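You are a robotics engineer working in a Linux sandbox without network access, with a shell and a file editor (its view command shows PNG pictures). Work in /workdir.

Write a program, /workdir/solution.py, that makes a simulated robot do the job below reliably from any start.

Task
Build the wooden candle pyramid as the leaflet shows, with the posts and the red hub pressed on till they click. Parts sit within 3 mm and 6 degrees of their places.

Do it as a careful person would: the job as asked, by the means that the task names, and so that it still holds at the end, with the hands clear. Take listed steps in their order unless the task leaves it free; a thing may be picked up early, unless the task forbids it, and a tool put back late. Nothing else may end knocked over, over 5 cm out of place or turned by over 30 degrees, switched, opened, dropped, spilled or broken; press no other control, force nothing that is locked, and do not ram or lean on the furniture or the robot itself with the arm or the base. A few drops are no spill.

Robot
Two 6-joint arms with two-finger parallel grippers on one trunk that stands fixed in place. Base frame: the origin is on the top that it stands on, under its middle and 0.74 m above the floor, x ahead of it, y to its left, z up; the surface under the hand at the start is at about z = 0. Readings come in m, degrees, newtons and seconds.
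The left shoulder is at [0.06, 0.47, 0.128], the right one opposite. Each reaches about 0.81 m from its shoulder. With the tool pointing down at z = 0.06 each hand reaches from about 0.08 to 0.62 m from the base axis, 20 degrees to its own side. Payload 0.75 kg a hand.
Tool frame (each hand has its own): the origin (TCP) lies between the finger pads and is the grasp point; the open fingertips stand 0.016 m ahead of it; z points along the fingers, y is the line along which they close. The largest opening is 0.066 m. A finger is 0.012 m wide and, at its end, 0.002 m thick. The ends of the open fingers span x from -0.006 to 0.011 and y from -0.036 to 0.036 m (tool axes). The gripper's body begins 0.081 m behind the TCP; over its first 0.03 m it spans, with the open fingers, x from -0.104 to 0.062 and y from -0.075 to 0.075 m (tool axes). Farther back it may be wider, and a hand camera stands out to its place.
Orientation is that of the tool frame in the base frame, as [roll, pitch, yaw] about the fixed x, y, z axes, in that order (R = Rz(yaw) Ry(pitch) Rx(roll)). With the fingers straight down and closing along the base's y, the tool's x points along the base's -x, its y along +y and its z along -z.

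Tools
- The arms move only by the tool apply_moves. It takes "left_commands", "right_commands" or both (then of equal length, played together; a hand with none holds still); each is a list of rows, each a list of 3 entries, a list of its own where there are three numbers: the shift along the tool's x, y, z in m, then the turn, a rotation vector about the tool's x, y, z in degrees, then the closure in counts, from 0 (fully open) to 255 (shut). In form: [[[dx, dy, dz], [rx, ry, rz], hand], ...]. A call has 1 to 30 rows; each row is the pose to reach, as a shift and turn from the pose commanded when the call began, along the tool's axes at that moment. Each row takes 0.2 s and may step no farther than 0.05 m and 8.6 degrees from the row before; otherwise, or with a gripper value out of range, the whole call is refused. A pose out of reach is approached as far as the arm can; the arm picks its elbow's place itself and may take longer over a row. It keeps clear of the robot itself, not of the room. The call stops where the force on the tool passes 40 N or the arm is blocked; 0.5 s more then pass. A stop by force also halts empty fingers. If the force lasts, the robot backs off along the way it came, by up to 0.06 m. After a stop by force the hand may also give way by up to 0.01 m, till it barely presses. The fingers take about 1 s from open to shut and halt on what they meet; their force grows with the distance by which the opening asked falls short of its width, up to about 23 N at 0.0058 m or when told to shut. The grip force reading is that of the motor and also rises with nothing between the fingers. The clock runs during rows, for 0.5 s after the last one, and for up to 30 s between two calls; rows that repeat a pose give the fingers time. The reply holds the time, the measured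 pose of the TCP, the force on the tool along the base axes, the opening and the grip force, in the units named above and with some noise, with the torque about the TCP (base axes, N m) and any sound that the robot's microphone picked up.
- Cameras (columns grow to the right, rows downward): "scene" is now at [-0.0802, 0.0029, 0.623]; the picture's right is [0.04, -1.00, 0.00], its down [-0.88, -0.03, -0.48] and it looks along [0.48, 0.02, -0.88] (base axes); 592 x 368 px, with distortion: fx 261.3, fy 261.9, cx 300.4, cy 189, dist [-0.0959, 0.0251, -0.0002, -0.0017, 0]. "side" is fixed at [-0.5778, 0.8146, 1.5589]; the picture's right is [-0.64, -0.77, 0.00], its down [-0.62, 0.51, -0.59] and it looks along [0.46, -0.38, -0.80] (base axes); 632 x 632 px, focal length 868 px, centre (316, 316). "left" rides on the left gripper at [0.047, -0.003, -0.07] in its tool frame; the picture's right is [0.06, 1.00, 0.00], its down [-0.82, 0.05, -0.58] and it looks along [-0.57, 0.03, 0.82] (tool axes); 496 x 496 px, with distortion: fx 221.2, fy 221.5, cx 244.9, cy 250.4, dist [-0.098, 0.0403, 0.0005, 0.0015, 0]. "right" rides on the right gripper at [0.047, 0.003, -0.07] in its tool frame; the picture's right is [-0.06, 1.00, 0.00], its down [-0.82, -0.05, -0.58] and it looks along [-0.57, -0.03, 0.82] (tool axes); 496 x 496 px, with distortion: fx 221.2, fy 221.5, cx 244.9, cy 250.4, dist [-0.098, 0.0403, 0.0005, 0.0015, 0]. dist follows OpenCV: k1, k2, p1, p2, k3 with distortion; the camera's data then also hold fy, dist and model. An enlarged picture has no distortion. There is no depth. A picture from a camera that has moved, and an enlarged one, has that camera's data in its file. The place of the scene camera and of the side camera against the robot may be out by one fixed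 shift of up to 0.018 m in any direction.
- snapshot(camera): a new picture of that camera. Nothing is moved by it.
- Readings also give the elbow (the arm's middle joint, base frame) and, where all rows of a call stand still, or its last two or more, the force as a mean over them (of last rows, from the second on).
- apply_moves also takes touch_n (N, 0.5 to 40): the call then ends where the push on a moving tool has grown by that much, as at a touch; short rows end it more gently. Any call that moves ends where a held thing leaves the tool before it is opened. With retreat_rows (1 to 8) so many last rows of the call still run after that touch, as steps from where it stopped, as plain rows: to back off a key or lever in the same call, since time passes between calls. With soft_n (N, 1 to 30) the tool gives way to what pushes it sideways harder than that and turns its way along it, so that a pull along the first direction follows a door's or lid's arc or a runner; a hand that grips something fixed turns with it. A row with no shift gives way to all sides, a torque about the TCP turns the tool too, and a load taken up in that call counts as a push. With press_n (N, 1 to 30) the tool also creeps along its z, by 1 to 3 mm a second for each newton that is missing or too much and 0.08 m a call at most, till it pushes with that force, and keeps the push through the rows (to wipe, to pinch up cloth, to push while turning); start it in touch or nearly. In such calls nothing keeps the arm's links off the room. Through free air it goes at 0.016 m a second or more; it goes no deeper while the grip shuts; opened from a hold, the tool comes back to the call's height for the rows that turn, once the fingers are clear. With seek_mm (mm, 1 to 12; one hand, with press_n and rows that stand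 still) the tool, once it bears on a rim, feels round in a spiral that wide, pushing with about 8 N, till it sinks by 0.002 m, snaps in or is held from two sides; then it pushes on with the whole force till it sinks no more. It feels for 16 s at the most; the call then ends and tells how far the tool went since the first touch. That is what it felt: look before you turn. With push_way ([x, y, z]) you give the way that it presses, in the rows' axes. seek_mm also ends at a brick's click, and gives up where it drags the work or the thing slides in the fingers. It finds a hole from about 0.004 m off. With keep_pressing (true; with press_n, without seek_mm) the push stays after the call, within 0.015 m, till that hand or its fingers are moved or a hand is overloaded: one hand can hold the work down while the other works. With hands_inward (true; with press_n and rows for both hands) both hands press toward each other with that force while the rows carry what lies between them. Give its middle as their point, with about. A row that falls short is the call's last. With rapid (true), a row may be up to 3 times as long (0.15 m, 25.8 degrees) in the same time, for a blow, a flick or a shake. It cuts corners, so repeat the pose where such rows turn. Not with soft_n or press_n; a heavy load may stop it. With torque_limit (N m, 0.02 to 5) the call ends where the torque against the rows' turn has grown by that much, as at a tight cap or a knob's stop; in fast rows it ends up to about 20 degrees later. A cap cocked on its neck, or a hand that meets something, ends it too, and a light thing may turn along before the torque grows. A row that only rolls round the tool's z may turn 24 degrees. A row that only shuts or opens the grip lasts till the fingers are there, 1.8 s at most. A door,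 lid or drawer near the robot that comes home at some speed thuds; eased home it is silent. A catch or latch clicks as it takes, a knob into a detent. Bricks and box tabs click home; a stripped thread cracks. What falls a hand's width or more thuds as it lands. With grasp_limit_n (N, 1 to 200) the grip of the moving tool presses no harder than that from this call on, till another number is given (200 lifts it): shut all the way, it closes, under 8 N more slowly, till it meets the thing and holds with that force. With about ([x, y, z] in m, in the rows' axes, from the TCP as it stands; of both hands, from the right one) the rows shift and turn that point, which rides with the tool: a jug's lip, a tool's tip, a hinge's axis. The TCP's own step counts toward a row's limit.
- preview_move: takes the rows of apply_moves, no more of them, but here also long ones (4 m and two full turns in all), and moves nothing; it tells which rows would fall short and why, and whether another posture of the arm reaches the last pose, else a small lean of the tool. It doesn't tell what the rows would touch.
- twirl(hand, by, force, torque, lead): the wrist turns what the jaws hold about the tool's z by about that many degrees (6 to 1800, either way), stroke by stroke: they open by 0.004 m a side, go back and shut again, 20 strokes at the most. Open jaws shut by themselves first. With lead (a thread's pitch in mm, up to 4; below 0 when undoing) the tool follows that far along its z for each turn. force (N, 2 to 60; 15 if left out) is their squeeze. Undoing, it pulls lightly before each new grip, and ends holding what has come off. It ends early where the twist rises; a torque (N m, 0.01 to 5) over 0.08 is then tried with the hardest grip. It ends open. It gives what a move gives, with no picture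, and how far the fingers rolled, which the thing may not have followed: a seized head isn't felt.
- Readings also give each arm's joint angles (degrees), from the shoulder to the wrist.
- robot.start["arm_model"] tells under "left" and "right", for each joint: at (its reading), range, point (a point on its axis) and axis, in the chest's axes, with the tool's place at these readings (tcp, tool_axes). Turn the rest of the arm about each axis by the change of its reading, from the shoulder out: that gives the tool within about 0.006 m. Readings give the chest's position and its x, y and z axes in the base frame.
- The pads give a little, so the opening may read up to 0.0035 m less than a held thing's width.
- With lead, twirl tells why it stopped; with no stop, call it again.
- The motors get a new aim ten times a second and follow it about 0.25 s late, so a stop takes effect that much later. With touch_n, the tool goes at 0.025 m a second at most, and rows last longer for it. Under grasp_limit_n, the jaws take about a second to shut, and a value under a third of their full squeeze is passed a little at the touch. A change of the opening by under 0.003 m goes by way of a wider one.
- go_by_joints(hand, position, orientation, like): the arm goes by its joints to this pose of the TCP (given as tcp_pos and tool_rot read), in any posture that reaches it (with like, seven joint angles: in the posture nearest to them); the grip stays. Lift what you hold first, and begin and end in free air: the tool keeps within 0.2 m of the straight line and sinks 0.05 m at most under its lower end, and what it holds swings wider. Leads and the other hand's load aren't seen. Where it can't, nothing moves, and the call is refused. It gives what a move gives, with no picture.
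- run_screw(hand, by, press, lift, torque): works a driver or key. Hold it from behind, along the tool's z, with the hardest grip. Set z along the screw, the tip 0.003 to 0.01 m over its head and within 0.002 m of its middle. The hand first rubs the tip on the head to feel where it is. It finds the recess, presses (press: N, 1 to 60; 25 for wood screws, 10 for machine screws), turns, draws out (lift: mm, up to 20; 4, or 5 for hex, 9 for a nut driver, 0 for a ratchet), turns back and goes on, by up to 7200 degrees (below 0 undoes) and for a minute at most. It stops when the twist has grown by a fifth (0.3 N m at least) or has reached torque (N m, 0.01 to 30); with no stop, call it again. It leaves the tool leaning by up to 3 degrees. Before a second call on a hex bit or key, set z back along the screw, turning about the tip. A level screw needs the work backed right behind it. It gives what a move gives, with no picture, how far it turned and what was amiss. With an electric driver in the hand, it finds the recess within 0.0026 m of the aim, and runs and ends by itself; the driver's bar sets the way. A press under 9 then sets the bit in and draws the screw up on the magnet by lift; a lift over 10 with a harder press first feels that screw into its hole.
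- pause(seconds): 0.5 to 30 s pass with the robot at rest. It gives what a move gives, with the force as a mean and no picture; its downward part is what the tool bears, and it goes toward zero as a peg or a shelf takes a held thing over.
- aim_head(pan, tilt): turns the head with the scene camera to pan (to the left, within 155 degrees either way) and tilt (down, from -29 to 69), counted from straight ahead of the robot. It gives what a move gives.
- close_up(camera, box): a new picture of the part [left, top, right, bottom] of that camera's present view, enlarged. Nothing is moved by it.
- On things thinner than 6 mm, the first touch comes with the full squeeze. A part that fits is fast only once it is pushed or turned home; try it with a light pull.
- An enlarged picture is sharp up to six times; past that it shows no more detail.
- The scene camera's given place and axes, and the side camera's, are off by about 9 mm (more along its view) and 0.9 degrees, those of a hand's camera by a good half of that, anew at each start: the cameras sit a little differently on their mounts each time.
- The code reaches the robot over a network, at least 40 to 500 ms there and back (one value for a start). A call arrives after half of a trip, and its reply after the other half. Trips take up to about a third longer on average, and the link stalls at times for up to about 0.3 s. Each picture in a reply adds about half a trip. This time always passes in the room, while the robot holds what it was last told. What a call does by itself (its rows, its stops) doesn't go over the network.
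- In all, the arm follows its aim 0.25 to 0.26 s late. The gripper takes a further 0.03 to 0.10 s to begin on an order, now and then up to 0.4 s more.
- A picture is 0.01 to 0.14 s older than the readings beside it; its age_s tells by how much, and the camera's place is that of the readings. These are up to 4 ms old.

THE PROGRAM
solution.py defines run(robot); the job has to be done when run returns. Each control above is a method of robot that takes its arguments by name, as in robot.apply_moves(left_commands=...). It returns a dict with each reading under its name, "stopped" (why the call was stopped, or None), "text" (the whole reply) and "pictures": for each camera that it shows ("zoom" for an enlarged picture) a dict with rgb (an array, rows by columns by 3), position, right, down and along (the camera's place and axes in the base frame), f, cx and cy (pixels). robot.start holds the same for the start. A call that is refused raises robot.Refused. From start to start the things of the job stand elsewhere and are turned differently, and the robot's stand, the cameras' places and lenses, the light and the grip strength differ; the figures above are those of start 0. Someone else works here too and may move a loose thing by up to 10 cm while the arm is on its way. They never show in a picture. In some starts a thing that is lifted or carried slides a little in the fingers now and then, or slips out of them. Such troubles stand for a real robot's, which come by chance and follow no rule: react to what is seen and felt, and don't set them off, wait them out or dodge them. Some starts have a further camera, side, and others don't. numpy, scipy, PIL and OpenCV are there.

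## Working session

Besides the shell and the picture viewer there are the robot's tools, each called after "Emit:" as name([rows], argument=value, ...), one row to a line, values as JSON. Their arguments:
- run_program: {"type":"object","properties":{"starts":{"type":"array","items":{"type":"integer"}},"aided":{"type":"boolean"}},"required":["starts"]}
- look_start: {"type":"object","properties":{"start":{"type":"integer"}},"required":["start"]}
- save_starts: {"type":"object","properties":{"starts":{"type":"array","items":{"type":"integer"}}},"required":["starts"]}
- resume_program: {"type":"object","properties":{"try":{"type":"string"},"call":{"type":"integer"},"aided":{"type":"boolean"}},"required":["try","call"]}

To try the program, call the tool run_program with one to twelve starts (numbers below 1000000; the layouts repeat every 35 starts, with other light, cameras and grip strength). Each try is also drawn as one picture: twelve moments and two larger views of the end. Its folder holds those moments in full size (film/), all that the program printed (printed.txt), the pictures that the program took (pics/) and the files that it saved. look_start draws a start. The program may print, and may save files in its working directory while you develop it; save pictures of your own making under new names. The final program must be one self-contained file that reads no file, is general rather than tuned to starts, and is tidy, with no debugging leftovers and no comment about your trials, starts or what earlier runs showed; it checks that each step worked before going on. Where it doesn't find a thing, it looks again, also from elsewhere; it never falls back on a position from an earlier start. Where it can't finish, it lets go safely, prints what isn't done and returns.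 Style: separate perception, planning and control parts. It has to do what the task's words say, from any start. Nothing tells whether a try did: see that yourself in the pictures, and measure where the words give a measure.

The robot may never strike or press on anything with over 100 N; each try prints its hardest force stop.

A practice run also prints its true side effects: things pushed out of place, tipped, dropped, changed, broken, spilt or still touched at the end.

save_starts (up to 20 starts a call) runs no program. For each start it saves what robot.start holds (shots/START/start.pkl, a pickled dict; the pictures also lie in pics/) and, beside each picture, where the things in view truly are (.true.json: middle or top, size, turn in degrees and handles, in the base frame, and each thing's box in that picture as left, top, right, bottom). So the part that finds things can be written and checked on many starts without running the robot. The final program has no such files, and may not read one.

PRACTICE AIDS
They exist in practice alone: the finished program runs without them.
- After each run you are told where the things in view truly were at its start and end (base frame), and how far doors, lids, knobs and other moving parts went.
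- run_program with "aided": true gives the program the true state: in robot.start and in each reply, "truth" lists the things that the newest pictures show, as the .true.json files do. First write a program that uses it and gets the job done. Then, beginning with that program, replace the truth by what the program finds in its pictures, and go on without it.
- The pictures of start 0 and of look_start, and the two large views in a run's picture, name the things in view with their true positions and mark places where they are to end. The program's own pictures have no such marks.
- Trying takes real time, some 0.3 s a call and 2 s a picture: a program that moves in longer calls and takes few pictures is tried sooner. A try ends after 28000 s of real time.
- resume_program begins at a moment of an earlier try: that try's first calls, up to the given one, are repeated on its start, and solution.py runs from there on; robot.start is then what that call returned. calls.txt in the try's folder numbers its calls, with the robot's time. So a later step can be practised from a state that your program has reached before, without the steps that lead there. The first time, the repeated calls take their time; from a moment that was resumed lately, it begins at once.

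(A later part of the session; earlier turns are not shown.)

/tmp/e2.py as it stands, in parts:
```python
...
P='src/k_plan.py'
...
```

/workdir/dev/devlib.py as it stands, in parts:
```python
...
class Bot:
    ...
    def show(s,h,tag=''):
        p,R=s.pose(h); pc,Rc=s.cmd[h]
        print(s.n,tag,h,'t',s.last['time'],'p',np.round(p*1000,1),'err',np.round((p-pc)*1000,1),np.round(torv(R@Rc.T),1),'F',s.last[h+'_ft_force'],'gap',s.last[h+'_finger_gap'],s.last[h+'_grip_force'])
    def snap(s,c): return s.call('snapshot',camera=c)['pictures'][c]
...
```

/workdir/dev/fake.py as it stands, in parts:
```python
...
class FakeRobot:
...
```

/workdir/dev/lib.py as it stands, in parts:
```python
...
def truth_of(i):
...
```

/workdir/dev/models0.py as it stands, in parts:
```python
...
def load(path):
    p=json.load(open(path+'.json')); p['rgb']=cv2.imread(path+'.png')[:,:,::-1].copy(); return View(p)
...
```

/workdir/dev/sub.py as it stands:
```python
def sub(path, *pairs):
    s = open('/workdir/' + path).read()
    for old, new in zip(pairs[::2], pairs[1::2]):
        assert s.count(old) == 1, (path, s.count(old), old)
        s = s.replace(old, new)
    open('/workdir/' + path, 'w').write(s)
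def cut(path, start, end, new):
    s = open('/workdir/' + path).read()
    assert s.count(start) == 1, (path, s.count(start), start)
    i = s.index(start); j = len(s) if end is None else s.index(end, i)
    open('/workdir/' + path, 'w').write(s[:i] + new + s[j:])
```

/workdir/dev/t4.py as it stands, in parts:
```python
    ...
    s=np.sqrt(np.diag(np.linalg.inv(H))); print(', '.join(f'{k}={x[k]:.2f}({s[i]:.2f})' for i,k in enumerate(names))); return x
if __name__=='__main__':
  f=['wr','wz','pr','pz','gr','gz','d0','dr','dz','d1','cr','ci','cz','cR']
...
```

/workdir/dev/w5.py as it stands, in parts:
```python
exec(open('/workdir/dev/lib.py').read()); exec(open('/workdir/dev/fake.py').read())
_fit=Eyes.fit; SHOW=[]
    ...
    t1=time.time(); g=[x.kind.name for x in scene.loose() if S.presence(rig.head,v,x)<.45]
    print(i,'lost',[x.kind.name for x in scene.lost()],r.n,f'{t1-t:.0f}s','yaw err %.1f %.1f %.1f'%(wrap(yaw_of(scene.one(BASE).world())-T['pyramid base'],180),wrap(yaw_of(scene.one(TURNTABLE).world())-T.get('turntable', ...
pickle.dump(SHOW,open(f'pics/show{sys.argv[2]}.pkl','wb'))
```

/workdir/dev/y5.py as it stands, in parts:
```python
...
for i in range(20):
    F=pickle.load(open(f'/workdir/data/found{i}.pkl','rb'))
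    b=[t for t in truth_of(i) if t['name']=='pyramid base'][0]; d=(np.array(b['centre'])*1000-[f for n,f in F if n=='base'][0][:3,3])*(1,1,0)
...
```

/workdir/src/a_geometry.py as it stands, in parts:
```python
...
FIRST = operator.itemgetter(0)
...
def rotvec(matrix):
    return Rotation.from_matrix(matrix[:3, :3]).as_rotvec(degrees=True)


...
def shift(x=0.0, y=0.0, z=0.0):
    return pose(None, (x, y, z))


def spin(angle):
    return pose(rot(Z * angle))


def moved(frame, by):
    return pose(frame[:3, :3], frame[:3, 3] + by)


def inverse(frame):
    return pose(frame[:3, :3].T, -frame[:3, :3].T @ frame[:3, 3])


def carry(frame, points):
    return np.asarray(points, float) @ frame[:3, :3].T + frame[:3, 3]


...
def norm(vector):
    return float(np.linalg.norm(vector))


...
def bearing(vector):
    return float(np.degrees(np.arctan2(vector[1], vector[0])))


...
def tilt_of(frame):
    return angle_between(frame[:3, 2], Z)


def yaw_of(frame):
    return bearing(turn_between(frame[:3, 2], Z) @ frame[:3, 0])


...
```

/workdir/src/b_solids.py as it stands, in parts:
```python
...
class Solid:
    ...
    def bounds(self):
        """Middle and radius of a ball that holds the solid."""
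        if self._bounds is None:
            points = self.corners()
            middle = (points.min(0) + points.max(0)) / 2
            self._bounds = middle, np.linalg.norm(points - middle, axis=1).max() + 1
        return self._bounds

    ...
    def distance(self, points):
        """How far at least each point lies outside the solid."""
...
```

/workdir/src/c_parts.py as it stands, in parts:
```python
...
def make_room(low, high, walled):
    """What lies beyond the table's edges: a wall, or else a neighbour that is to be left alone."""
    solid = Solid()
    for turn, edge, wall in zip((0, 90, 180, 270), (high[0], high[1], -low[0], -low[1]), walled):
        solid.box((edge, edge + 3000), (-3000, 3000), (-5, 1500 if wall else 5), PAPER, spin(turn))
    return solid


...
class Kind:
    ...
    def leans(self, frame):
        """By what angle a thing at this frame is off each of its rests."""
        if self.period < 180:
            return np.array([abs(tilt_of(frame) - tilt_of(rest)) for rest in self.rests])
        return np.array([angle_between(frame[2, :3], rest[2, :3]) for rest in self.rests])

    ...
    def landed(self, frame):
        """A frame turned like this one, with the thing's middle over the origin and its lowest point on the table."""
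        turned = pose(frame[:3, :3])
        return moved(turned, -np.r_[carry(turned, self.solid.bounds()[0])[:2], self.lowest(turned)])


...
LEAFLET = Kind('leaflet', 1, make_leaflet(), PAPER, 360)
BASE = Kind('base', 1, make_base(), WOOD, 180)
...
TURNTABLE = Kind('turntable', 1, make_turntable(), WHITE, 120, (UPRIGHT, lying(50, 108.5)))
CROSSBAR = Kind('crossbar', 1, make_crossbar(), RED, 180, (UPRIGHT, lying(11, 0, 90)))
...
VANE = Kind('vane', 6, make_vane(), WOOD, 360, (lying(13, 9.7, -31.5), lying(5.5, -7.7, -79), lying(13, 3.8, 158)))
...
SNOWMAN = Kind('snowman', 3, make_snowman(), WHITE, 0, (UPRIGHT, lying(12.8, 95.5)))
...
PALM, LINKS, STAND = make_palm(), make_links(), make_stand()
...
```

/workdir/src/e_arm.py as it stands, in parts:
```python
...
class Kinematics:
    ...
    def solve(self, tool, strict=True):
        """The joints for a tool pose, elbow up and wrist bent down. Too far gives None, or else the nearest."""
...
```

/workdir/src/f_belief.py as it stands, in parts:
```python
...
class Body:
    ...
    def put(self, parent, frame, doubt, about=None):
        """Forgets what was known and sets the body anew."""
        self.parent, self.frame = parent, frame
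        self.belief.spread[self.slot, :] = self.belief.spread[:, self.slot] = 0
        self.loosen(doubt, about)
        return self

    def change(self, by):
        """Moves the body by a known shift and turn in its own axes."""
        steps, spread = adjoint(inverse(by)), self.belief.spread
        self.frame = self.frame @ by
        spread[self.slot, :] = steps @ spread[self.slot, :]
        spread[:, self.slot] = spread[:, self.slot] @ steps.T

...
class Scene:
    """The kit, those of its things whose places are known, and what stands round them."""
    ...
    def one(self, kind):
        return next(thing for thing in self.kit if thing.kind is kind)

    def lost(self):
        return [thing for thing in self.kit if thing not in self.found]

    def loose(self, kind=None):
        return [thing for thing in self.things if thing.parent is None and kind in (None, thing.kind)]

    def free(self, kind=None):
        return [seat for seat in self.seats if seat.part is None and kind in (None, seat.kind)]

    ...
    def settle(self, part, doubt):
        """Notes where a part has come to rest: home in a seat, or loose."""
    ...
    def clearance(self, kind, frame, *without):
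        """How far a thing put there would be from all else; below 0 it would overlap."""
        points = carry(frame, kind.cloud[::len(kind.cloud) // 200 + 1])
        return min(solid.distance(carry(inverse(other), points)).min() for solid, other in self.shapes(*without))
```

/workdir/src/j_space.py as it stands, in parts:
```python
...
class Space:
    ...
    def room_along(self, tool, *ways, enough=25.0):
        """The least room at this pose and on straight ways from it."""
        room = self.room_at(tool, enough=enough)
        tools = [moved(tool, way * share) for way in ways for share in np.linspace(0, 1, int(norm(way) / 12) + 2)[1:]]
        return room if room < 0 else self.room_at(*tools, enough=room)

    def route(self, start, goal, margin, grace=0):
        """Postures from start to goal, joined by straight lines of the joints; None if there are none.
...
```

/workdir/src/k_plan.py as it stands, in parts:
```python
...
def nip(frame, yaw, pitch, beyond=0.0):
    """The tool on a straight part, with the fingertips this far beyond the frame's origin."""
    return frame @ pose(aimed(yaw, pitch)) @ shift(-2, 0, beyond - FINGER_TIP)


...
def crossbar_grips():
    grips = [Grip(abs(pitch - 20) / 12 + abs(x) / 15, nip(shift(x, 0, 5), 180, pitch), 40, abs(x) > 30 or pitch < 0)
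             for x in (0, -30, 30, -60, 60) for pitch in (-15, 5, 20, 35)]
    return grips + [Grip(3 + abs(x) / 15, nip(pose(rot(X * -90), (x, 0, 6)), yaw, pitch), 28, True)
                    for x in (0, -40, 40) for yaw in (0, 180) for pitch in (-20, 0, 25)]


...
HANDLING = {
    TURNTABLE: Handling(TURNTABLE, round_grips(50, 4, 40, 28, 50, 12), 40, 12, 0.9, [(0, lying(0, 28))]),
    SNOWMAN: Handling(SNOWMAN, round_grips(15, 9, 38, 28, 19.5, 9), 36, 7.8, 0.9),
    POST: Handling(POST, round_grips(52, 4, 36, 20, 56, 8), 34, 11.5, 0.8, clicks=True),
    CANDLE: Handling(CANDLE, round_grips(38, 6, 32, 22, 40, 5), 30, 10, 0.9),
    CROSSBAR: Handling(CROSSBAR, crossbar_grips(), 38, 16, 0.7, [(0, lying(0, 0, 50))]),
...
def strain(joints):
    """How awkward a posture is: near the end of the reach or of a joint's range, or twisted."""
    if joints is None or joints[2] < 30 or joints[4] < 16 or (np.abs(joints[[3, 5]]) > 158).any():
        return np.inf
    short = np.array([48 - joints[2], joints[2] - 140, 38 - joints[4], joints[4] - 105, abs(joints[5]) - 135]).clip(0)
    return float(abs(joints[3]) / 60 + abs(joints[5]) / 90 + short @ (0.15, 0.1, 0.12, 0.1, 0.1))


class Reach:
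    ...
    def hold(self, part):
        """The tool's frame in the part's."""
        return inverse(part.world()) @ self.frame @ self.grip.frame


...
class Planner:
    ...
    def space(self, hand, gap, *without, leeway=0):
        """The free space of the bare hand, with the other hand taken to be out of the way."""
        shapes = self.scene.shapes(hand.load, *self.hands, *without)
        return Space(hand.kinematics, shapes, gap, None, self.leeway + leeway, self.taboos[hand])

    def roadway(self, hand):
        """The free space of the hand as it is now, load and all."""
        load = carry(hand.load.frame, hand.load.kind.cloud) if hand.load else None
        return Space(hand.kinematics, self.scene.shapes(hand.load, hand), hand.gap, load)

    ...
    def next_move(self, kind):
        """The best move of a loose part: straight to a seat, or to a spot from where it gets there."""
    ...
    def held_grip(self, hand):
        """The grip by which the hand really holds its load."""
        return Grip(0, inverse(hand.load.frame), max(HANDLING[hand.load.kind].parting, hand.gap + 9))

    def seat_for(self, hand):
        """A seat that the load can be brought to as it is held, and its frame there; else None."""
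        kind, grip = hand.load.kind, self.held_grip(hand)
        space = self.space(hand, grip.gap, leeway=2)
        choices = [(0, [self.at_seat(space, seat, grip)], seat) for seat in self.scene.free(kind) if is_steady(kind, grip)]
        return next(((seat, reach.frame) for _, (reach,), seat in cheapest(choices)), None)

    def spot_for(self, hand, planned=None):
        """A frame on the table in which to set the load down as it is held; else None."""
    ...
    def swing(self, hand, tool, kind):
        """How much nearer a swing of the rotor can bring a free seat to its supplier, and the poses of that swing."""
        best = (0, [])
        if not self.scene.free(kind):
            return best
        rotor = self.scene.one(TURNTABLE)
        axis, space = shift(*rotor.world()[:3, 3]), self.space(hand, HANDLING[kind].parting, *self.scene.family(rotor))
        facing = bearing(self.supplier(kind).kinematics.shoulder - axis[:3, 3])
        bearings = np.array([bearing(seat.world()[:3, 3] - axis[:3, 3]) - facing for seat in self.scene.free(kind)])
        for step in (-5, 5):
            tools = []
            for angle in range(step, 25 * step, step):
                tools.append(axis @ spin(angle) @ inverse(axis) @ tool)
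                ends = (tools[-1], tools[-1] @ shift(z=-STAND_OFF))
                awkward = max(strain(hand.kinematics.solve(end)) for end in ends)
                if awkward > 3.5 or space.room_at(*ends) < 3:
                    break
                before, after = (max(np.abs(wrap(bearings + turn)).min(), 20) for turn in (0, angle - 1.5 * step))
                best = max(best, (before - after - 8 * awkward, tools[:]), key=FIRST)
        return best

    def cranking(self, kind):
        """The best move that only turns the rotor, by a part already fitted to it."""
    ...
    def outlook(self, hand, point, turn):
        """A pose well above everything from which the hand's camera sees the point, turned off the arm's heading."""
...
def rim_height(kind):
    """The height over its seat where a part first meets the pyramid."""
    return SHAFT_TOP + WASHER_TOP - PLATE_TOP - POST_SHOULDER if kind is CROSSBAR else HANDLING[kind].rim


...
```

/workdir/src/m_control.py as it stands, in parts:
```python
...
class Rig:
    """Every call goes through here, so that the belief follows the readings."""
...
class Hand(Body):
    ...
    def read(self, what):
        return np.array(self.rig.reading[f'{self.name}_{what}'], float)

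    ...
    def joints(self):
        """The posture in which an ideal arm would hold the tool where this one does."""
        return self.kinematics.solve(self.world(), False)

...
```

```bash
cd /workdir && export OMP_NUM_THREADS=1 && cat > dev/dry.py <<'EOF'
"""planner dry run: python dev/dry.py [drop] N..."""
exec(open('/workdir/dev/lib.py').read()); exec(open('/workdir/dev/fake.py').read())
def world(i):
    r=FakeRobot(i); rig=Rig(r); scene=Scene(rig); F=pickle.load(open(f'/workdir/data/found{i}.pkl','rb'))
    b=[t for t in truth_of(i) if t['name']=='pyramid base'][0]; d=(np.array(b['centre'])*1000-[f for n,f in F if n=='base'][0][:3,3])*(1,1,0)
    for n,f in F[:-1]:
        t=[t for t in scene.lost() if t.kind.name==n][0]; t.put(None,moved(f,d),np.zeros(6)); scene.found.add(t)
    low,high=F[-1][1]; scene.table=(low+d,high+d); scene.room=[(make_room(low+d,high+d,(1,0,0,1)),np.eye(4))]
    return rig,scene
def goto(P,h,T,out,margin=14):
    q=T if T.shape==(6,) else h.kinematics.solve(T,False); t=time.time(); w=P.roadway(h).route(h.joints(),q,margin); RT[0]+=time.time()-t
    if w is None: out.append('**NOROUTE**'); return False
    h.arm.joints=q; return True
def gap(rig,h,g): rig.reading[h.name+'_finger_gap']=g/1000
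RT=[0]
def drop(scene,kind,rng):
    part=scene.loose(kind)[rng.integers(len(scene.loose(kind)))]; p=part.world()[:3,3]*(1,1,0); b=scene.one(BASE).world()[:3,3]
    for _ in range(200):
        k=rng.integers(1,len(kind.rests)); f=shift(*(p+(b-p)*rng.uniform(0,.6)+np.r_[rng.normal(0,35,2),0]))@spin(rng.uniform(0,360))@kind.landed(kind.rests[k])
        if scene.clearance(kind,f,part,*scene.hands.values())>0: part.put(None,f,np.zeros(6)); return f'[{kind.name} r{k}]'
def dry(i,seed=None):
    rig,scene=world(i); P=Planner(scene); out=[]; t0=time.time(); RT[0]=0; rng=np.random.default_rng(seed); dropped=set(); stalls=0
    for h in rig.hands.values(): h.arm.joints=h.parking
    for h in rig.hands.values() if seed is None else ():
        for turn in (45,0,-45):
            T=P.outlook(h,scene.one(BASE).world()[:3,3],turn)
            goto(P,h,T,out,25) if T is not None else out.append('**NOLOOK**')
        goto(P,h,h.parking,out)
    n=0
    while scene.free() and n<70:
        n+=1; kind=scene.free()[0].kind
        if seed is not None and kind not in dropped: dropped.add(kind); out.append(drop(scene,kind,rng))
        P.leeway=1.5*stalls; m=P.next_move(kind) or P.cranking(kind)
        if m is None:
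            stalls+=1; out.append('stall')
            if stalls<3: continue
            out.append(f'**{kind.name} NONE**'+str([(t.world()[:3,3].round(),round(yaw_of(t.world())),kind.leans(t.world()).argmin()) for t in scene.loose(kind)])); stalls=0
            if seed is None: break
            seat=scene.free()[0]; seat.clicked=True; part=scene.loose(kind)[0]; part.put(None,seat.world(),np.zeros(6)); scene.settle(part,np.zeros(6)); continue
        h=m.hand; stalls=0
        for o in rig.hands.values():
            if o is not h and o.arm.joints is not o.parking: goto(P,o,o.parking,out)
        gap(rig,h,min(h.gap,m.grip.gap)); T=m.part.world()@m.hold; tag='@'; seat=None
        if not goto(P,h,T@shift(z=-45),out): P.taboos[h].append(T); continue
        if m.part.parent is None:
            h.arm.joints=h.kinematics.solve(moved(T,Z*35)); h.load=m.part.put(h,inverse(m.hold),np.zeros(6)); gap(rig,h,{VANE:8,SNOWMAN:21.5,CROSSBAR:21.5 if abs(m.hold[1,1])>.5 else 11}.get(kind,13))
            for _ in range(4):
                place=None if m.grip.spare else P.seat_for(h); tag=''
                if place: seat,F=place; seat.clicked=True; rise=rim_height(kind)+27
                else: F=P.spot_for(h,m.spot); rise=35; tag='>'
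                if goto(P,h,moved(F,Z*rise)@m.hold,out): break
                P.taboos[h].append(F@m.hold); m=m._replace(spot=None)
            T=F@m.hold; g=P.held_grip(h).gap
            if not place and kind.leans(F).min()>3:
                l=min(HANDLING[kind].landings,key=lambda l: abs(tilt_of(l.attitude)-tilt_of(F))); c=carry(F,kind.solid.bounds()[0])*(1,1,0)
                F=shift(*c)@spin(bearing(F[:3,0]))@kind.landed(kind.rests[l.rest]); tag+='t'
            if not place: tag+=str(kind.leans(F).argmin())
            m.part.put(None,F,np.zeros(6)); seat=scene.settle(m.part,np.zeros(6)); h.load=None; gap(rig,h,g)
        if tag=='@' or seat and kind is VANE:
            tools=P.swing(h,T,kind)[1]
            if tools: a=rotvec(tools[-1]@inverse(T))[2]; scene.one(TURNTABLE).change(spin(a-np.sign(a)*12)); T=tools[-1]; tag+=f'~{a:.0f}'
        h.arm.joints=h.kinematics.solve(T@shift(z=-45))
        out.append(f'{kind.name[:3]}{h.name[0].upper()}{m.cost:.0f}{tag}')
    print(i,' '.join(map(str,out)),f'| {time.time()-t0:.0f}s routes {RT[0]:.0f}s',flush=True)
    return rig,scene,P
if __name__=='__main__':
    seed=int(sys.argv[1][4:]) if sys.argv[1].startswith('drop') else None
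    for i in map(int,sys.argv[1+(seed is not None):]): dry(i,None if seed is None else seed*100+i)
EOF
(python3 dev/dry.py 0 1 2 3 4 5 6 7 8 9 > /tmp/s0.txt 2>&1 & python3 dev/dry.py 10 11 12 13 14 15 16 17 18 19 > /tmp/s1.txt 2>&1; wait; cat /tmp/s0.txt /tmp/s1.txt | cut -c1-420)
```

```text
0 turR2 snoR5 snoR6 snoR14>0 snoL4 posL0 posR1 canR0 canR8>0 canL1 croL6 hubR1 vanL5 vanL5~-65 vanL7~-75 vanL8~-70 vanL14>0 vanR4~-30 vanL15>0 vanL5 | 18s routes 6s
1 turR3 snoR6 snoR6 snoR16>0 snoL3 posR2 posR2 canR1 canR3 croR4 hubR1 vanL6~-40 vanL10~-70 vanL16>0 vanR5~-30 vanL14>0 vanR4~-20 vanL14>0 vanR4 vanL15>0 vanR5 | 24s routes 6s
2 turR2 snoL5 snoR5 snoR15>0 snoL4 posR1 posR5 canR1 canR1 croL8 hubR1 vanR5 vanL5~35 vanL14>0 vanR5~20 vanL15>0 vanL5~65 vanL15>0 vanL5~70 vanL18>0 vanL5 | 27s routes 7s
3 turR3 snoR5 snoR6 snoR9 posR0 posR1 canR1 canR1 croR5 hubR1 vanL5 vanL8~85 vanL14>0 vanR4 vanL16>0 vanL6~55 vanL16>0 vanL6~90 vanL16>0 vanL6 | 20s routes 4s
4 turR3 snoR5 snoR6 snoR7 posR1 posR1 canR1 canR1 croL20>0 croR4 hubR0 vanL5~-35 vanL7~-70 vanL7~-75 vanL15>0 vanL5~-70 vanL16>0 vanL5~-70 vanR18>0 vanR6 | 29s routes 13s
5 turR2 snoL5 snoR5 snoR9 posR1 posR8>0 posL0 canL0 canL1 croL4 hubR6 vanL5~50 vanL6~70 vanL6~75 vanR15>0 vanL4~75 vanL15>0 vanL5~70 vanL15>0 vanL5 | 19s routes 6s
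6 turR2 snoR4 snoR5 snoR15>0 snoL4 posL0 posR1 canR0 canL2 croL5 hubL0 vanL5~-35 vanL6~-70 vanL6~-80 vanL6~-65 vanL15>0 vanR5 vanL15>0 vanL4 | 18s routes 8s
7 turR2 snoR4 snoL4 snoL5 posR1 posR5 canL0 canR3 croL3 hubR1 vanR4~-25 vanL6~-65 vanL15>0 vanL5~55 vanL18>0 vanL6~105 vanL18>0 vanL5~70 vanL20>0 vanL5 | 23s routes 7s
8 turR2 snoL4 snoL5 snoR6 posR0 posR6 canL0 canR2 croR3 hubR3 vanL5~-75 vanL6~-75 vanL6~-70 vanL14>0 vanR4~-25 vanL18>0 vanL4~-60 vanL19>0 vanL5 | 20s routes 8s
9 turR1 snoR4 snoR5 snoR8 posR0 posR8 canR1 canR3 croL4 hubR2 vanL5~-60 vanL6~-70 vanL14>0 vanR4~-30 vanL15>0 vanR5 vanL16>0 vanL4~-75 vanL18>0 vanR6 | 21s routes 7s
10 turR3 snoL4 snoR7 snoR14>0 snoL4 posR2 posR3 canR1 canR10>0 canL1 croL4 hubR1 vanL5~-60 vanL6~-75 vanL6~-70 vanL6~-75 vanL6~-70 vanR2@~-10 vanR2@~-15 vanR2@~-10 vanR2@~-15 stall vanL7 | 27s routes 7s
11 turR2 snoL4 snoR5 snoL6 posR1 posR9 canR2 canR5 croR3 hubR0 vanL6~-20 vanL7~-70 vanL14>0 vanR4~-25 vanL15>0 vanL5~-60 vanL17>0 vanL5~-95 vanL22>0 vanL5 | 27s routes 9s
12 turR3 snoR4 snoR15>0 snoL4 snoR15>0 snoL4 posR1 posR1 canL0 canR2 croL4 hubR0 vanL4~-50 vanL6~-75 vanL6~-70 vanL6~-70 vanL8~-75 vanL15>0 vanL5 | 20s routes 6s
13 turR3 snoR5 snoR6 snoR6 posR1 posR2 canL0 canR3 croL12 hubR0 vanL9 vanL14>0 vanR4~-20 vanL8 vanL14>0 vanR4~45 vanR-1@~55 vanL9~45 vanR0@~40 vanL10 | 17s routes 5s
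14 turR1 snoR5 snoR6 snoR11 posR1 posR8>0 posL0 canL0 canL2 croL4 hubR2 vanL5~40 vanL5~75 vanL16>0 vanL5~70 vanL15>0 vanL5~70 vanL15>0 vanL5~75 vanL20>0 vanL5 | 24s routes 9s
15 turR2 snoL4 snoR5 snoR14>0 snoL4 posR1 posR3 canL0 canR1 croL5 hubR2 vanL5~70 vanL5~75 vanL6~70 vanL6~75 vanL14>0 vanL5~70 vanL18>0 vanL5 | 17s routes 5s
16 turR2 snoR5 snoR6 snoR16>0 snoL5 posL0 posR1 canR0 canR1 croL9 hubR2 vanL5~-55 vanL6~-70 vanL6~-70 vanL12~-75 vanL14>0 vanR4 vanL15>0 vanL5 | 17s routes 6s
17 turR2 snoR6 snoR6 snoR13 posR1 posR1 canR0 canR3 stall stall stall **crossbar NONE**[(array([ 66., 343.,  -0.]), 13, np.int64(0))] | 8s routes 4s
18 turR3 snoR4 snoL4 snoR6 posR1 posR1 canR1 canR2 croL12 hubR0 vanL5~-20 vanL6~-70 vanL15>0 vanL5~-75 vanL15>0 vanL5~-70 vanL15>0 vanR4 vanL17>0 vanL5 | 21s routes 6s
19 turR2 snoR5 snoR5 snoR10 posR1 posR5 canR0 canR3 croR9 hubR1 vanL5~50 vanL7~75 vanL7~70 vanL15>0 vanL5~75 vanL15>0 vanL5~70 vanL16>0 vanL5 | 15s routes 4s
```

```bash
cd /workdir && export OMP_NUM_THREADS=1 && cat > dev/z3.py <<'EOF'
__name__='x'; exec(open('/workdir/dev/dry.py').read())
rig,scene=world(17); P=Planner(scene); part=scene.one(CROSSBAR); print(part.world()[:3,3],yaw_of(part.world()))
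for h in rig.hands.values():
  for gap in (40,32):
    sp=P.space(h,gap,part); R=[]
    for x,yaw,pitch in itertools.product((-80,-60,-30,0,30,60,72,82),(0,180),(-45,-30,-15,5,20,35,50)):
        T=part.world()@nip(shift(x,0,5),yaw,pitch); q=h.kinematics.solve(T)
        if q is not None and strain(q)<30: R.append((round(sp.room_along(T,-45*T[:3,2],35*Z),1),round(strain(q),1),x,yaw,pitch,q.round()))
    print(h.name,gap); [print('  ',r) for r in sorted(R,key=FIRST,reverse=True)[:7]]
EOF
python dev/z3.py; python - <<'EOF'
import json,glob,numpy as np
for i in range(20):
    T={}
    for p in glob.glob(f'/workdir/shots/{i}/pics/*.true.json'):
        for t in json.load(open(p))['things']: T[(t['name'],tuple(t['centre']))]=t
    o=[]
    for t in T.values():
        c=np.array(t['centre'][:2])*1000; d=min(np.hypot(*(c-(60,s*470))) for s in (1,-1))
        if d<185: o.append((t['name'][-8:],round(d),c.round().tolist(),t['yaw']))
    print(i,o)
EOF
```

```text
[ 66.43 342.94  -0.  ] 13.302328131586204
left 40
   (np.float64(2.7), 1.4, -80, 180, -15, array([-129.,  -11.,  149.,   11.,   55.,   30.]))
   (np.float64(2.3), 4.4, -80, 0, 20, array([-131.,   -8.,  147.,   13.,   59., -153.]))
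   (np.float64(1.5), 0.6, -80, 180, -30, array([-136.,    1.,  142.,   16.,   65.,   20.]))
   (np.float64(1.5), 1.0, -60, 180, -30, array([-134.,   -2.,  145.,   18.,   64.,   21.]))
   (np.float64(0.5), 0.5, -80, 180, -45, array([-141.,   12.,  135.,   19.,   76.,   14.]))
   (np.float64(0.5), 0.5, -60, 180, -45, array([-139.,   10.,  138.,   20.,   74.,   15.]))
   (np.float64(-2.5), 3.1, -80, 0, 5, array([-120.,  -19.,  153.,    5.,   49., -137.]))
left 32
   (np.float64(2.7), 1.4, -80, 180, -15, array([-129.,  -11.,  149.,   11.,   55.,   30.]))
   (np.float64(2.3), 4.4, -80, 0, 20, array([-131.,   -8.,  147.,   13.,   59., -153.]))
   (np.float64(1.5), 0.6, -80, 180, -30, array([-136.,    1.,  142.,   16.,   65.,   20.]))
   (np.float64(1.5), 1.0, -60, 180, -30, array([-134.,   -2.,  145.,   18.,   64.,   21.]))
   (np.float64(0.5), 0.5, -80, 180, -45, array([-141.,   12.,  135.,   19.,   76.,   14.]))
   (np.float64(0.5), 0.5, -60, 180, -45, array([-139.,   10.,  138.,   20.,   74.,   15.]))
   (np.float64(0.3), 3.1, -80, 0, 5, array([-120.,  -19.,  153.,    5.,   49., -137.]))
right 40
right 32
0 []
1 [(' snowman', 128, [130.0, -363.0], 54.0), ('den vane', 180, [191.0, 347.0], -67.0)]
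2 [('crossbar', 183, [147.0, 309.0], 122.0)]
3 []
4 [('den vane', 149, [209.0, 482.0], -109.0)]
5 [(' snowman', 158, [211.0, -425.0], -96.0), ('den vane', 146, [205.0, 455.0], -142.0)]
6 []
7 [('den vane', 154, [162.0, 354.0], 4.0)]
8 [('den vane', 161, [207.0, 535.0], 98.0)]
9 [('den vane', 157, [141.0, 336.0], 44.0)]
10 [(' snowman', 155, [91.0, -318.0], -128.0), ('den vane', 153, [211.0, 492.0], -144.0), ('den vane', 166, [173.0, 348.0], -78.0), ('ned post', 175, [197.0, -361.0], -124.0)]
11 [('den vane', 141, [201.0, 480.0], 43.0)]
12 [(' snowman', 138, [139.0, -357.0], -72.0), (' snowman', 151, [211.0, -463.0], 40.0), ('den vane', 166, [225.0, 484.0], 20.0)]
13 []
14 [(' snowman', 172, [162.0, -331.0], -10.0), ('den vane', 146, [133.0, 344.0], 16.0)]
15 []
16 [(' snowman', 153, [195.0, -397.0], -34.0), ('crossbar', 174, [202.0, 370.0], 174.0)]
17 [(' snowman', 172, [232.0, -473.0], 164.0), ('crossbar', 127, [66.0, 343.0], -167.0)]
18 []
19 []
```

```bash
cd /workdir && export OMP_NUM_THREADS=1 && cat > /tmp/e4.py <<'EOF'
exec(open('/workdir/dev/sub.py').read())
sub('src/k_plan.py', "for x in (0, -30, 30, -60, 60) for pitch in (-15, 5, 20, 35)]", "for x in (0, -30, 30, -60, 60, -78, 78) for pitch in (-30, -15, 5, 20, 35)]",
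"for turn in (0, angle - 1.5 * step))", "for turn in (0, angle - 2.4 * step))")
EOF
python /tmp/e4.py; cat > dev/z4.py <<'EOF'
__name__='x'; exec(open('/workdir/dev/dry.py').read())
D=collections.defaultdict(list)
for i in range(20):
    rig,scene=world(i); H=list(rig.hands.values())
    for t in scene.things:
        if t.kind is LEAFLET or t.world()[2,3]>18: continue
        pts=carry(t.world(),t.kind.cloud); c=carry(t.world(),t.kind.solid.bounds()[0])
        dd=lambda L: min(s.distance(carry(inverse(f),pts)).min() for s,f in L)
        D[t.kind.name].append((*c[:2],dd([(o.kind.solid,o.world()) for o in scene.things if o is not t and o.kind is not LEAFLET and o.world()[2,3]<18]),dd([(STAND,np.eye(4))]),dd([(LEAFLET.solid,scene.one(LEAFLET).world())]),dd(scene.room),min(norm((c-h.kinematics.shoulder)[:2]) for h in H)))
print('x y parts stand leaflet room shoulder')
for k,v in D.items(): v=np.array(v); print(k,v.min(0).round(),v.max(0).round()[[0,1,6]], np.percentile(v[:,2],[10,50]).round())
EOF
python dev/z4.py
```

```text
x y parts stand leaflet room shoulder
base [ 214. -104.   17.   61.   44.  167.  439.] [398.  43. 568.] [23. 31.]
rack [318. 217.   2. 134.  82. 144. 300.] [424. 344. 443.] [ 3. 14.]
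turntable [ 121. -479.   20.   58.   38.   61.  215.] [ 565. -144.  578.] [23. 50.]
crossbar [-23.  67.  10.  -6.  59.   3. 127.] [460. 527. 423.] [20. 36.]
hub [  88. -584.   33.   20.  145.   61.  155.] [606. -56. 593.] [41. 73.]
vane [ 59. -55.   0.  -3.  18.  38. 135.] [575. 558. 641.] [11. 39.]
post [ 158. -522.   16.   56.  155.  149.  173.] [ 522. -110.  486.] [32. 51.]
snowman [  58. -549.   16.   10.   30.  107.  128.] [635. 112. 640.] [26. 54.]
candle [  84. -485.   26.   74.   51.  101.  187.] [571.  83. 620.] [33. 47.]
```

```bash
cd /workdir; ls; wc -l src/*.py dev/*.py; cat build.sh; cat dev/trace.py
```

```text
bak
build.sh
data
dev
pics
runs
shots
solution.py
src
start0
   122 src/a_geometry.py
   149 src/b_solids.py
   198 src/c_parts.py
   217 src/d_vision.py
    58 src/e_arm.py
   204 src/f_belief.py
   158 src/g_eyes.py
   223 src/h_survey.py
   155 src/j_space.py
   345 src/k_plan.py
   189 src/m_control.py
   222 src/n_skills.py
   168 src/o_job.py
    21 dev/bot2.py
     8 dev/colors0.py
    57 dev/devlib.py
    68 dev/dry.py
    12 dev/e_prev1.py
    25 dev/e_prev2.py
    18 dev/e_prev3.py
   139 dev/exp.py
    17 dev/fake.py
    30 dev/lib.py
   114 dev/models0.py
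    11 dev/mont.py
    19 dev/plot.py
    37 dev/s_full1.py
    11 dev/sub.py
    15 dev/t1.py
    15 dev/t10.py
    27 dev/t11.py
    16 dev/t12.py
     5 dev/t2.py
    50 dev/t3.py
    55 dev/t4.py
    14 dev/t5.py
    33 dev/t6.py
     8 dev/t7.py
    56 dev/t8.py
    17 dev/t9.py
   106 dev/trace.py
    29 dev/u1.py
    22 dev/u2.py
    29 dev/u3.py
    29 dev/u4.py
     3 dev/u5.py
    37 dev/u6.py
     5 dev/u7.py
    13 dev/u8.py
    10 dev/u9.py
     7 dev/v1.py
     6 dev/v2.py
     6 dev/v3.py
    25 dev/v4.py
     7 dev/w1.py
     6 dev/w2.py
    13 dev/w3.py
     5 dev/w4.py
    17 dev/w5.py
    10 dev/w6.py
    11 dev/w7.py
     6 dev/w8.py
     6 dev/w9.py
    10 dev/x1.py
     8 dev/x2.py
    12 dev/x3.py
     8 dev/x4.py
    10 dev/x5.py
     9 dev/y1.py
    21 dev/y2.py
    27 dev/y3.py
    19 dev/y4.py
    12 dev/y5.py
    22 dev/y6.py
     7 dev/y7.py
    22 dev/z1.py
    10 dev/z2.py
     9 dev/z3.py
    11 dev/z4.py
  3931 total
#!/bin/bash
# build.sh [dev] : concatenates src/*.py (and the tracing, for dev) into solution.py
cd /workdir; cat src/*.py > solution.py
[ "$1" = dev ] && cat dev/trace.py >> solution.py
python -m py_compile solution.py && wc -l solution.py; rm -rf __pycache__


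# ---------------------------------------------------------------- development tracing (not in the final file)
import os, time, traceback, pickle
np.set_printoptions(precision=2, suppress=True, linewidth=220)
LOG = open('log.txt', 'w'); T00 = time.time(); ST = dict(call=0, fit=0, t=0.0, truth=[]); CPU = collections.Counter()
def log(*a): print(f'[{ST["call"]}|{ST["t"]:.0f}]', *a, file=LOG, flush=True)
def patch(cls, name):
    def deco(f):
        old = getattr(cls, name)
        def new(self, *a, **k): return f(old, self, *a, **k)
        setattr(cls, name, new)
    return deco
def timed(cls, name):
    @patch(cls, name)
    def _(old, self, *a, **k):
        t = time.process_time()
        try: return old(self, *a, **k)
        finally: CPU[name] += time.process_time() - t
def pz(f): return f'{f[:3,3].round(1)} yaw {yaw_of(f):.0f} tilt {tilt_of(f):.1f}'
@patch(Rig, 'call')
def _(old, self, name, **k):
    r = old(self, name, **k); ST['call'] += 1; ST['t'] = r.get('time', ST['t'])
    if r.get('truth'): ST['truth'] = r['truth']
    extra = [l for l in r['text'].split('\n') if l and not l.startswith(('left', 'right', 'time', 'chest', 'head'))]
    if extra and name != 'close_up': log('  TEXT', extra, r.get('stopped'))
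    return r
FITS = []
@patch(Eyes, 'fit')
def _(old, self, camera, view, body, change=np.eye(4)):
    prior = self.belief.between(camera, body)[0]; f = old(self, camera, view, body, change); FITS.append((f, difference(prior, f.frame))); return f
@patch(Eyes, 'measure')
def _(old, self, camera, view, body, *a):
    FITS.clear(); ok = old(self, camera, view, body, *a); ST['fit'] += 1
    f, d = max(FITS, key=lambda e: e[0].merit())
    log(f'  fit {ST["fit"]} {camera.name} {body.kind.name} {"ok" if ok else "FAIL"} sup', '/'.join(f'{e[0].support:.2f}' for e in FITS), f'n {f.count:.0f} sur {f.surprise:.1f}', d)
    os.makedirs('fits', exist_ok=True); im = view.rgb.copy()
    for p in Outline(view, body.kind.solid, f.frame, self.others(camera, body), count=400).pixels:
        cv2.circle(im, tuple(np.round(p * 16).astype(int)), 10, (0, 255, 255), -1, cv2.LINE_AA, 4)
    cv2.putText(im, f'{body.kind.name} {f.support:.2f}', (4, 44), 0, 0.6, (255, 255, 0), 2)
    cv2.imwrite(f'fits/{ST["fit"]:03d}.jpg', im[:, :, ::-1], [1, 85])
    return ok
@patch(Eyes, 'measure_turning')
def _(old, self, camera, view, body):
    y = yaw_of(body.world()); ok = old(self, camera, view, body); log(f'  turned {body.kind.name} by {wrap(yaw_of(body.world()) - y):.1f}'); return ok
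@patch(Eyes, 'find_mount')
def _(old, self, hand):
    ok = old(self, hand); log('mount', hand.name, ok, difference(np.eye(4), hand.camera.frame)); return ok
def state(hand): return f'F {hand.read("ft_force")} gap {hand.gap} q {hand.arm.joints.round(0)}'
@patch(Worker, 'travel')
def _(old, self, hand, joints, *a):
    sp = self.planner.roadway(hand); log(f'travel {hand.name} to', hand.kinematics.forward(joints)[:3, 3].round(), joints.round(), f'room {sp.room(hand.joints()):.1f} {sp.room(joints):.1f}')
    return old(self, hand, joints, *a)
@patch(Worker, 'pick')
def _(old, self, move):
    g = move.grip; log(f'===== PICK {move.part.kind.name} {move.hand.name} cost {move.cost:.1f} grip {HANDLING[move.part.kind].grips.index(g)} spare {g.spare} at', pz(move.part.world()), 'spot' if move.spot is not None else '')
    old(self, move); log('  in hand', difference(move.hold, inverse(move.part.frame)), state(move.hand))
@patch(Worker, 'reach_for')
def _(old, self, move):
    old(self, move); log('  grasp miss', difference(move.part.world() @ move.hold, move.hand.world()), state(move.hand))
@patch(Worker, 'crank')
def _(old, self, move): log('===== CRANK', move.hand.name); old(self, move)
@patch(Worker, 'fit')
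def _(old, self, hand, seat, frame): log('----- FIT', seat.kind.name, hand.name, pz(frame)); old(self, hand, seat, frame)
@patch(Worker, 'set_down')
def _(old, self, hand, frame): log('----- SET DOWN', hand.load.kind.name, pz(frame)); old(self, hand, frame)
@patch(Worker, 'line_up')
def _(old, self, hand, seat, offset, run_up):
    n = ST['call']; ST['seat'] = seat; old(self, hand, seat, offset, run_up); log(f'  lined up in {ST["call"] - n - 1}', self.miss(hand, seat, offset))
@patch(Hand, 'stroke')
def _(old, self, way, *a):
    old(self, way, *a)
    if self.load: log(f'  stroke {way[2]:.1f}', JOB.worker.miss(self, ST['seat']) if ST.get('seat') and ST['seat'].kind is self.load.kind else '', state(self))
@patch(Worker, 'withdraw')
def _(old, self, hand, part, cranking):
    ST['seat'] = None; old(self, hand, part, cranking); seat = [s for s in self.scene.seats if s.part is part]
    log('  LEFT', part.kind.name, 'seated ' + str(difference(seat[0].nearest(part.world()), part.world())) if seat else 'loose ' + pz(part.world()))
    near = [t for t in ST['truth'] if part.kind.name in t['name']]
    if near:
        t = min(near, key=lambda t: norm(np.array(t['centre']) * 1000 - carry(part.world(), part.kind.solid.bounds()[0]))); log('  TRUTH', np.array(t['centre']) * 1000, t['yaw'], t['tilt'], 'believed', pz(part.world()))
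@patch(Planner, 'swing')
def _(old, self, *a):
    r = old(self, *a); log(f'  swing gain {r[0]:.0f} by {5 * len(r[1])}'); return r
@patch(Scene, 'forget')
def _(old, self, thing): log('  FORGET', thing.kind.name, pz(thing.world())); old(self, thing)
@patch(Survey, 'confirm')
def _(old, self, camera, thing, frame):
    ok = old(self, camera, thing, frame)
    if ok: log('  FOUND', thing.kind.name, pz(thing.world()))
    return ok
@patch(Setback, '__init__')
def _(old, self, *a): log('!!!!! SETBACK', *a); old(self, *a)
@patch(Job, 'prepare')
def _(old, self):
    old(self); log('prepared; lost', [t.kind.name for t in self.scene.lost()], 'offsets', *(h.arm.offsets for h in self.hands), 'table', self.scene.table)
    for t in ST['truth']:
        if 'base' in t['name']: log('  base error', self.scene.one(BASE).world()[:2, 3] - np.array(t['centre'][:2]) * 1000)
for c, n in ((Planner, 'next_move'), (Planner, 'spot_for'), (Planner, 'seat_for'), (Space, 'route'), (Eyes, 'measure'), (Eyes, 'measure_turning'), (Survey, 'search')): timed(c, n)
def run(robot):
    global JOB
    try:
        JOB = Job(robot); JOB.run()
    except Exception:
        log('CRASH', traceback.format_exc()); raise
    finally:
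        log('END free', [s.kind.name for s in JOB.scene.free()], 'real', round(time.time() - T00), 'cpu', round(time.process_time()), {k: round(v) for k, v in CPU.items()})
```

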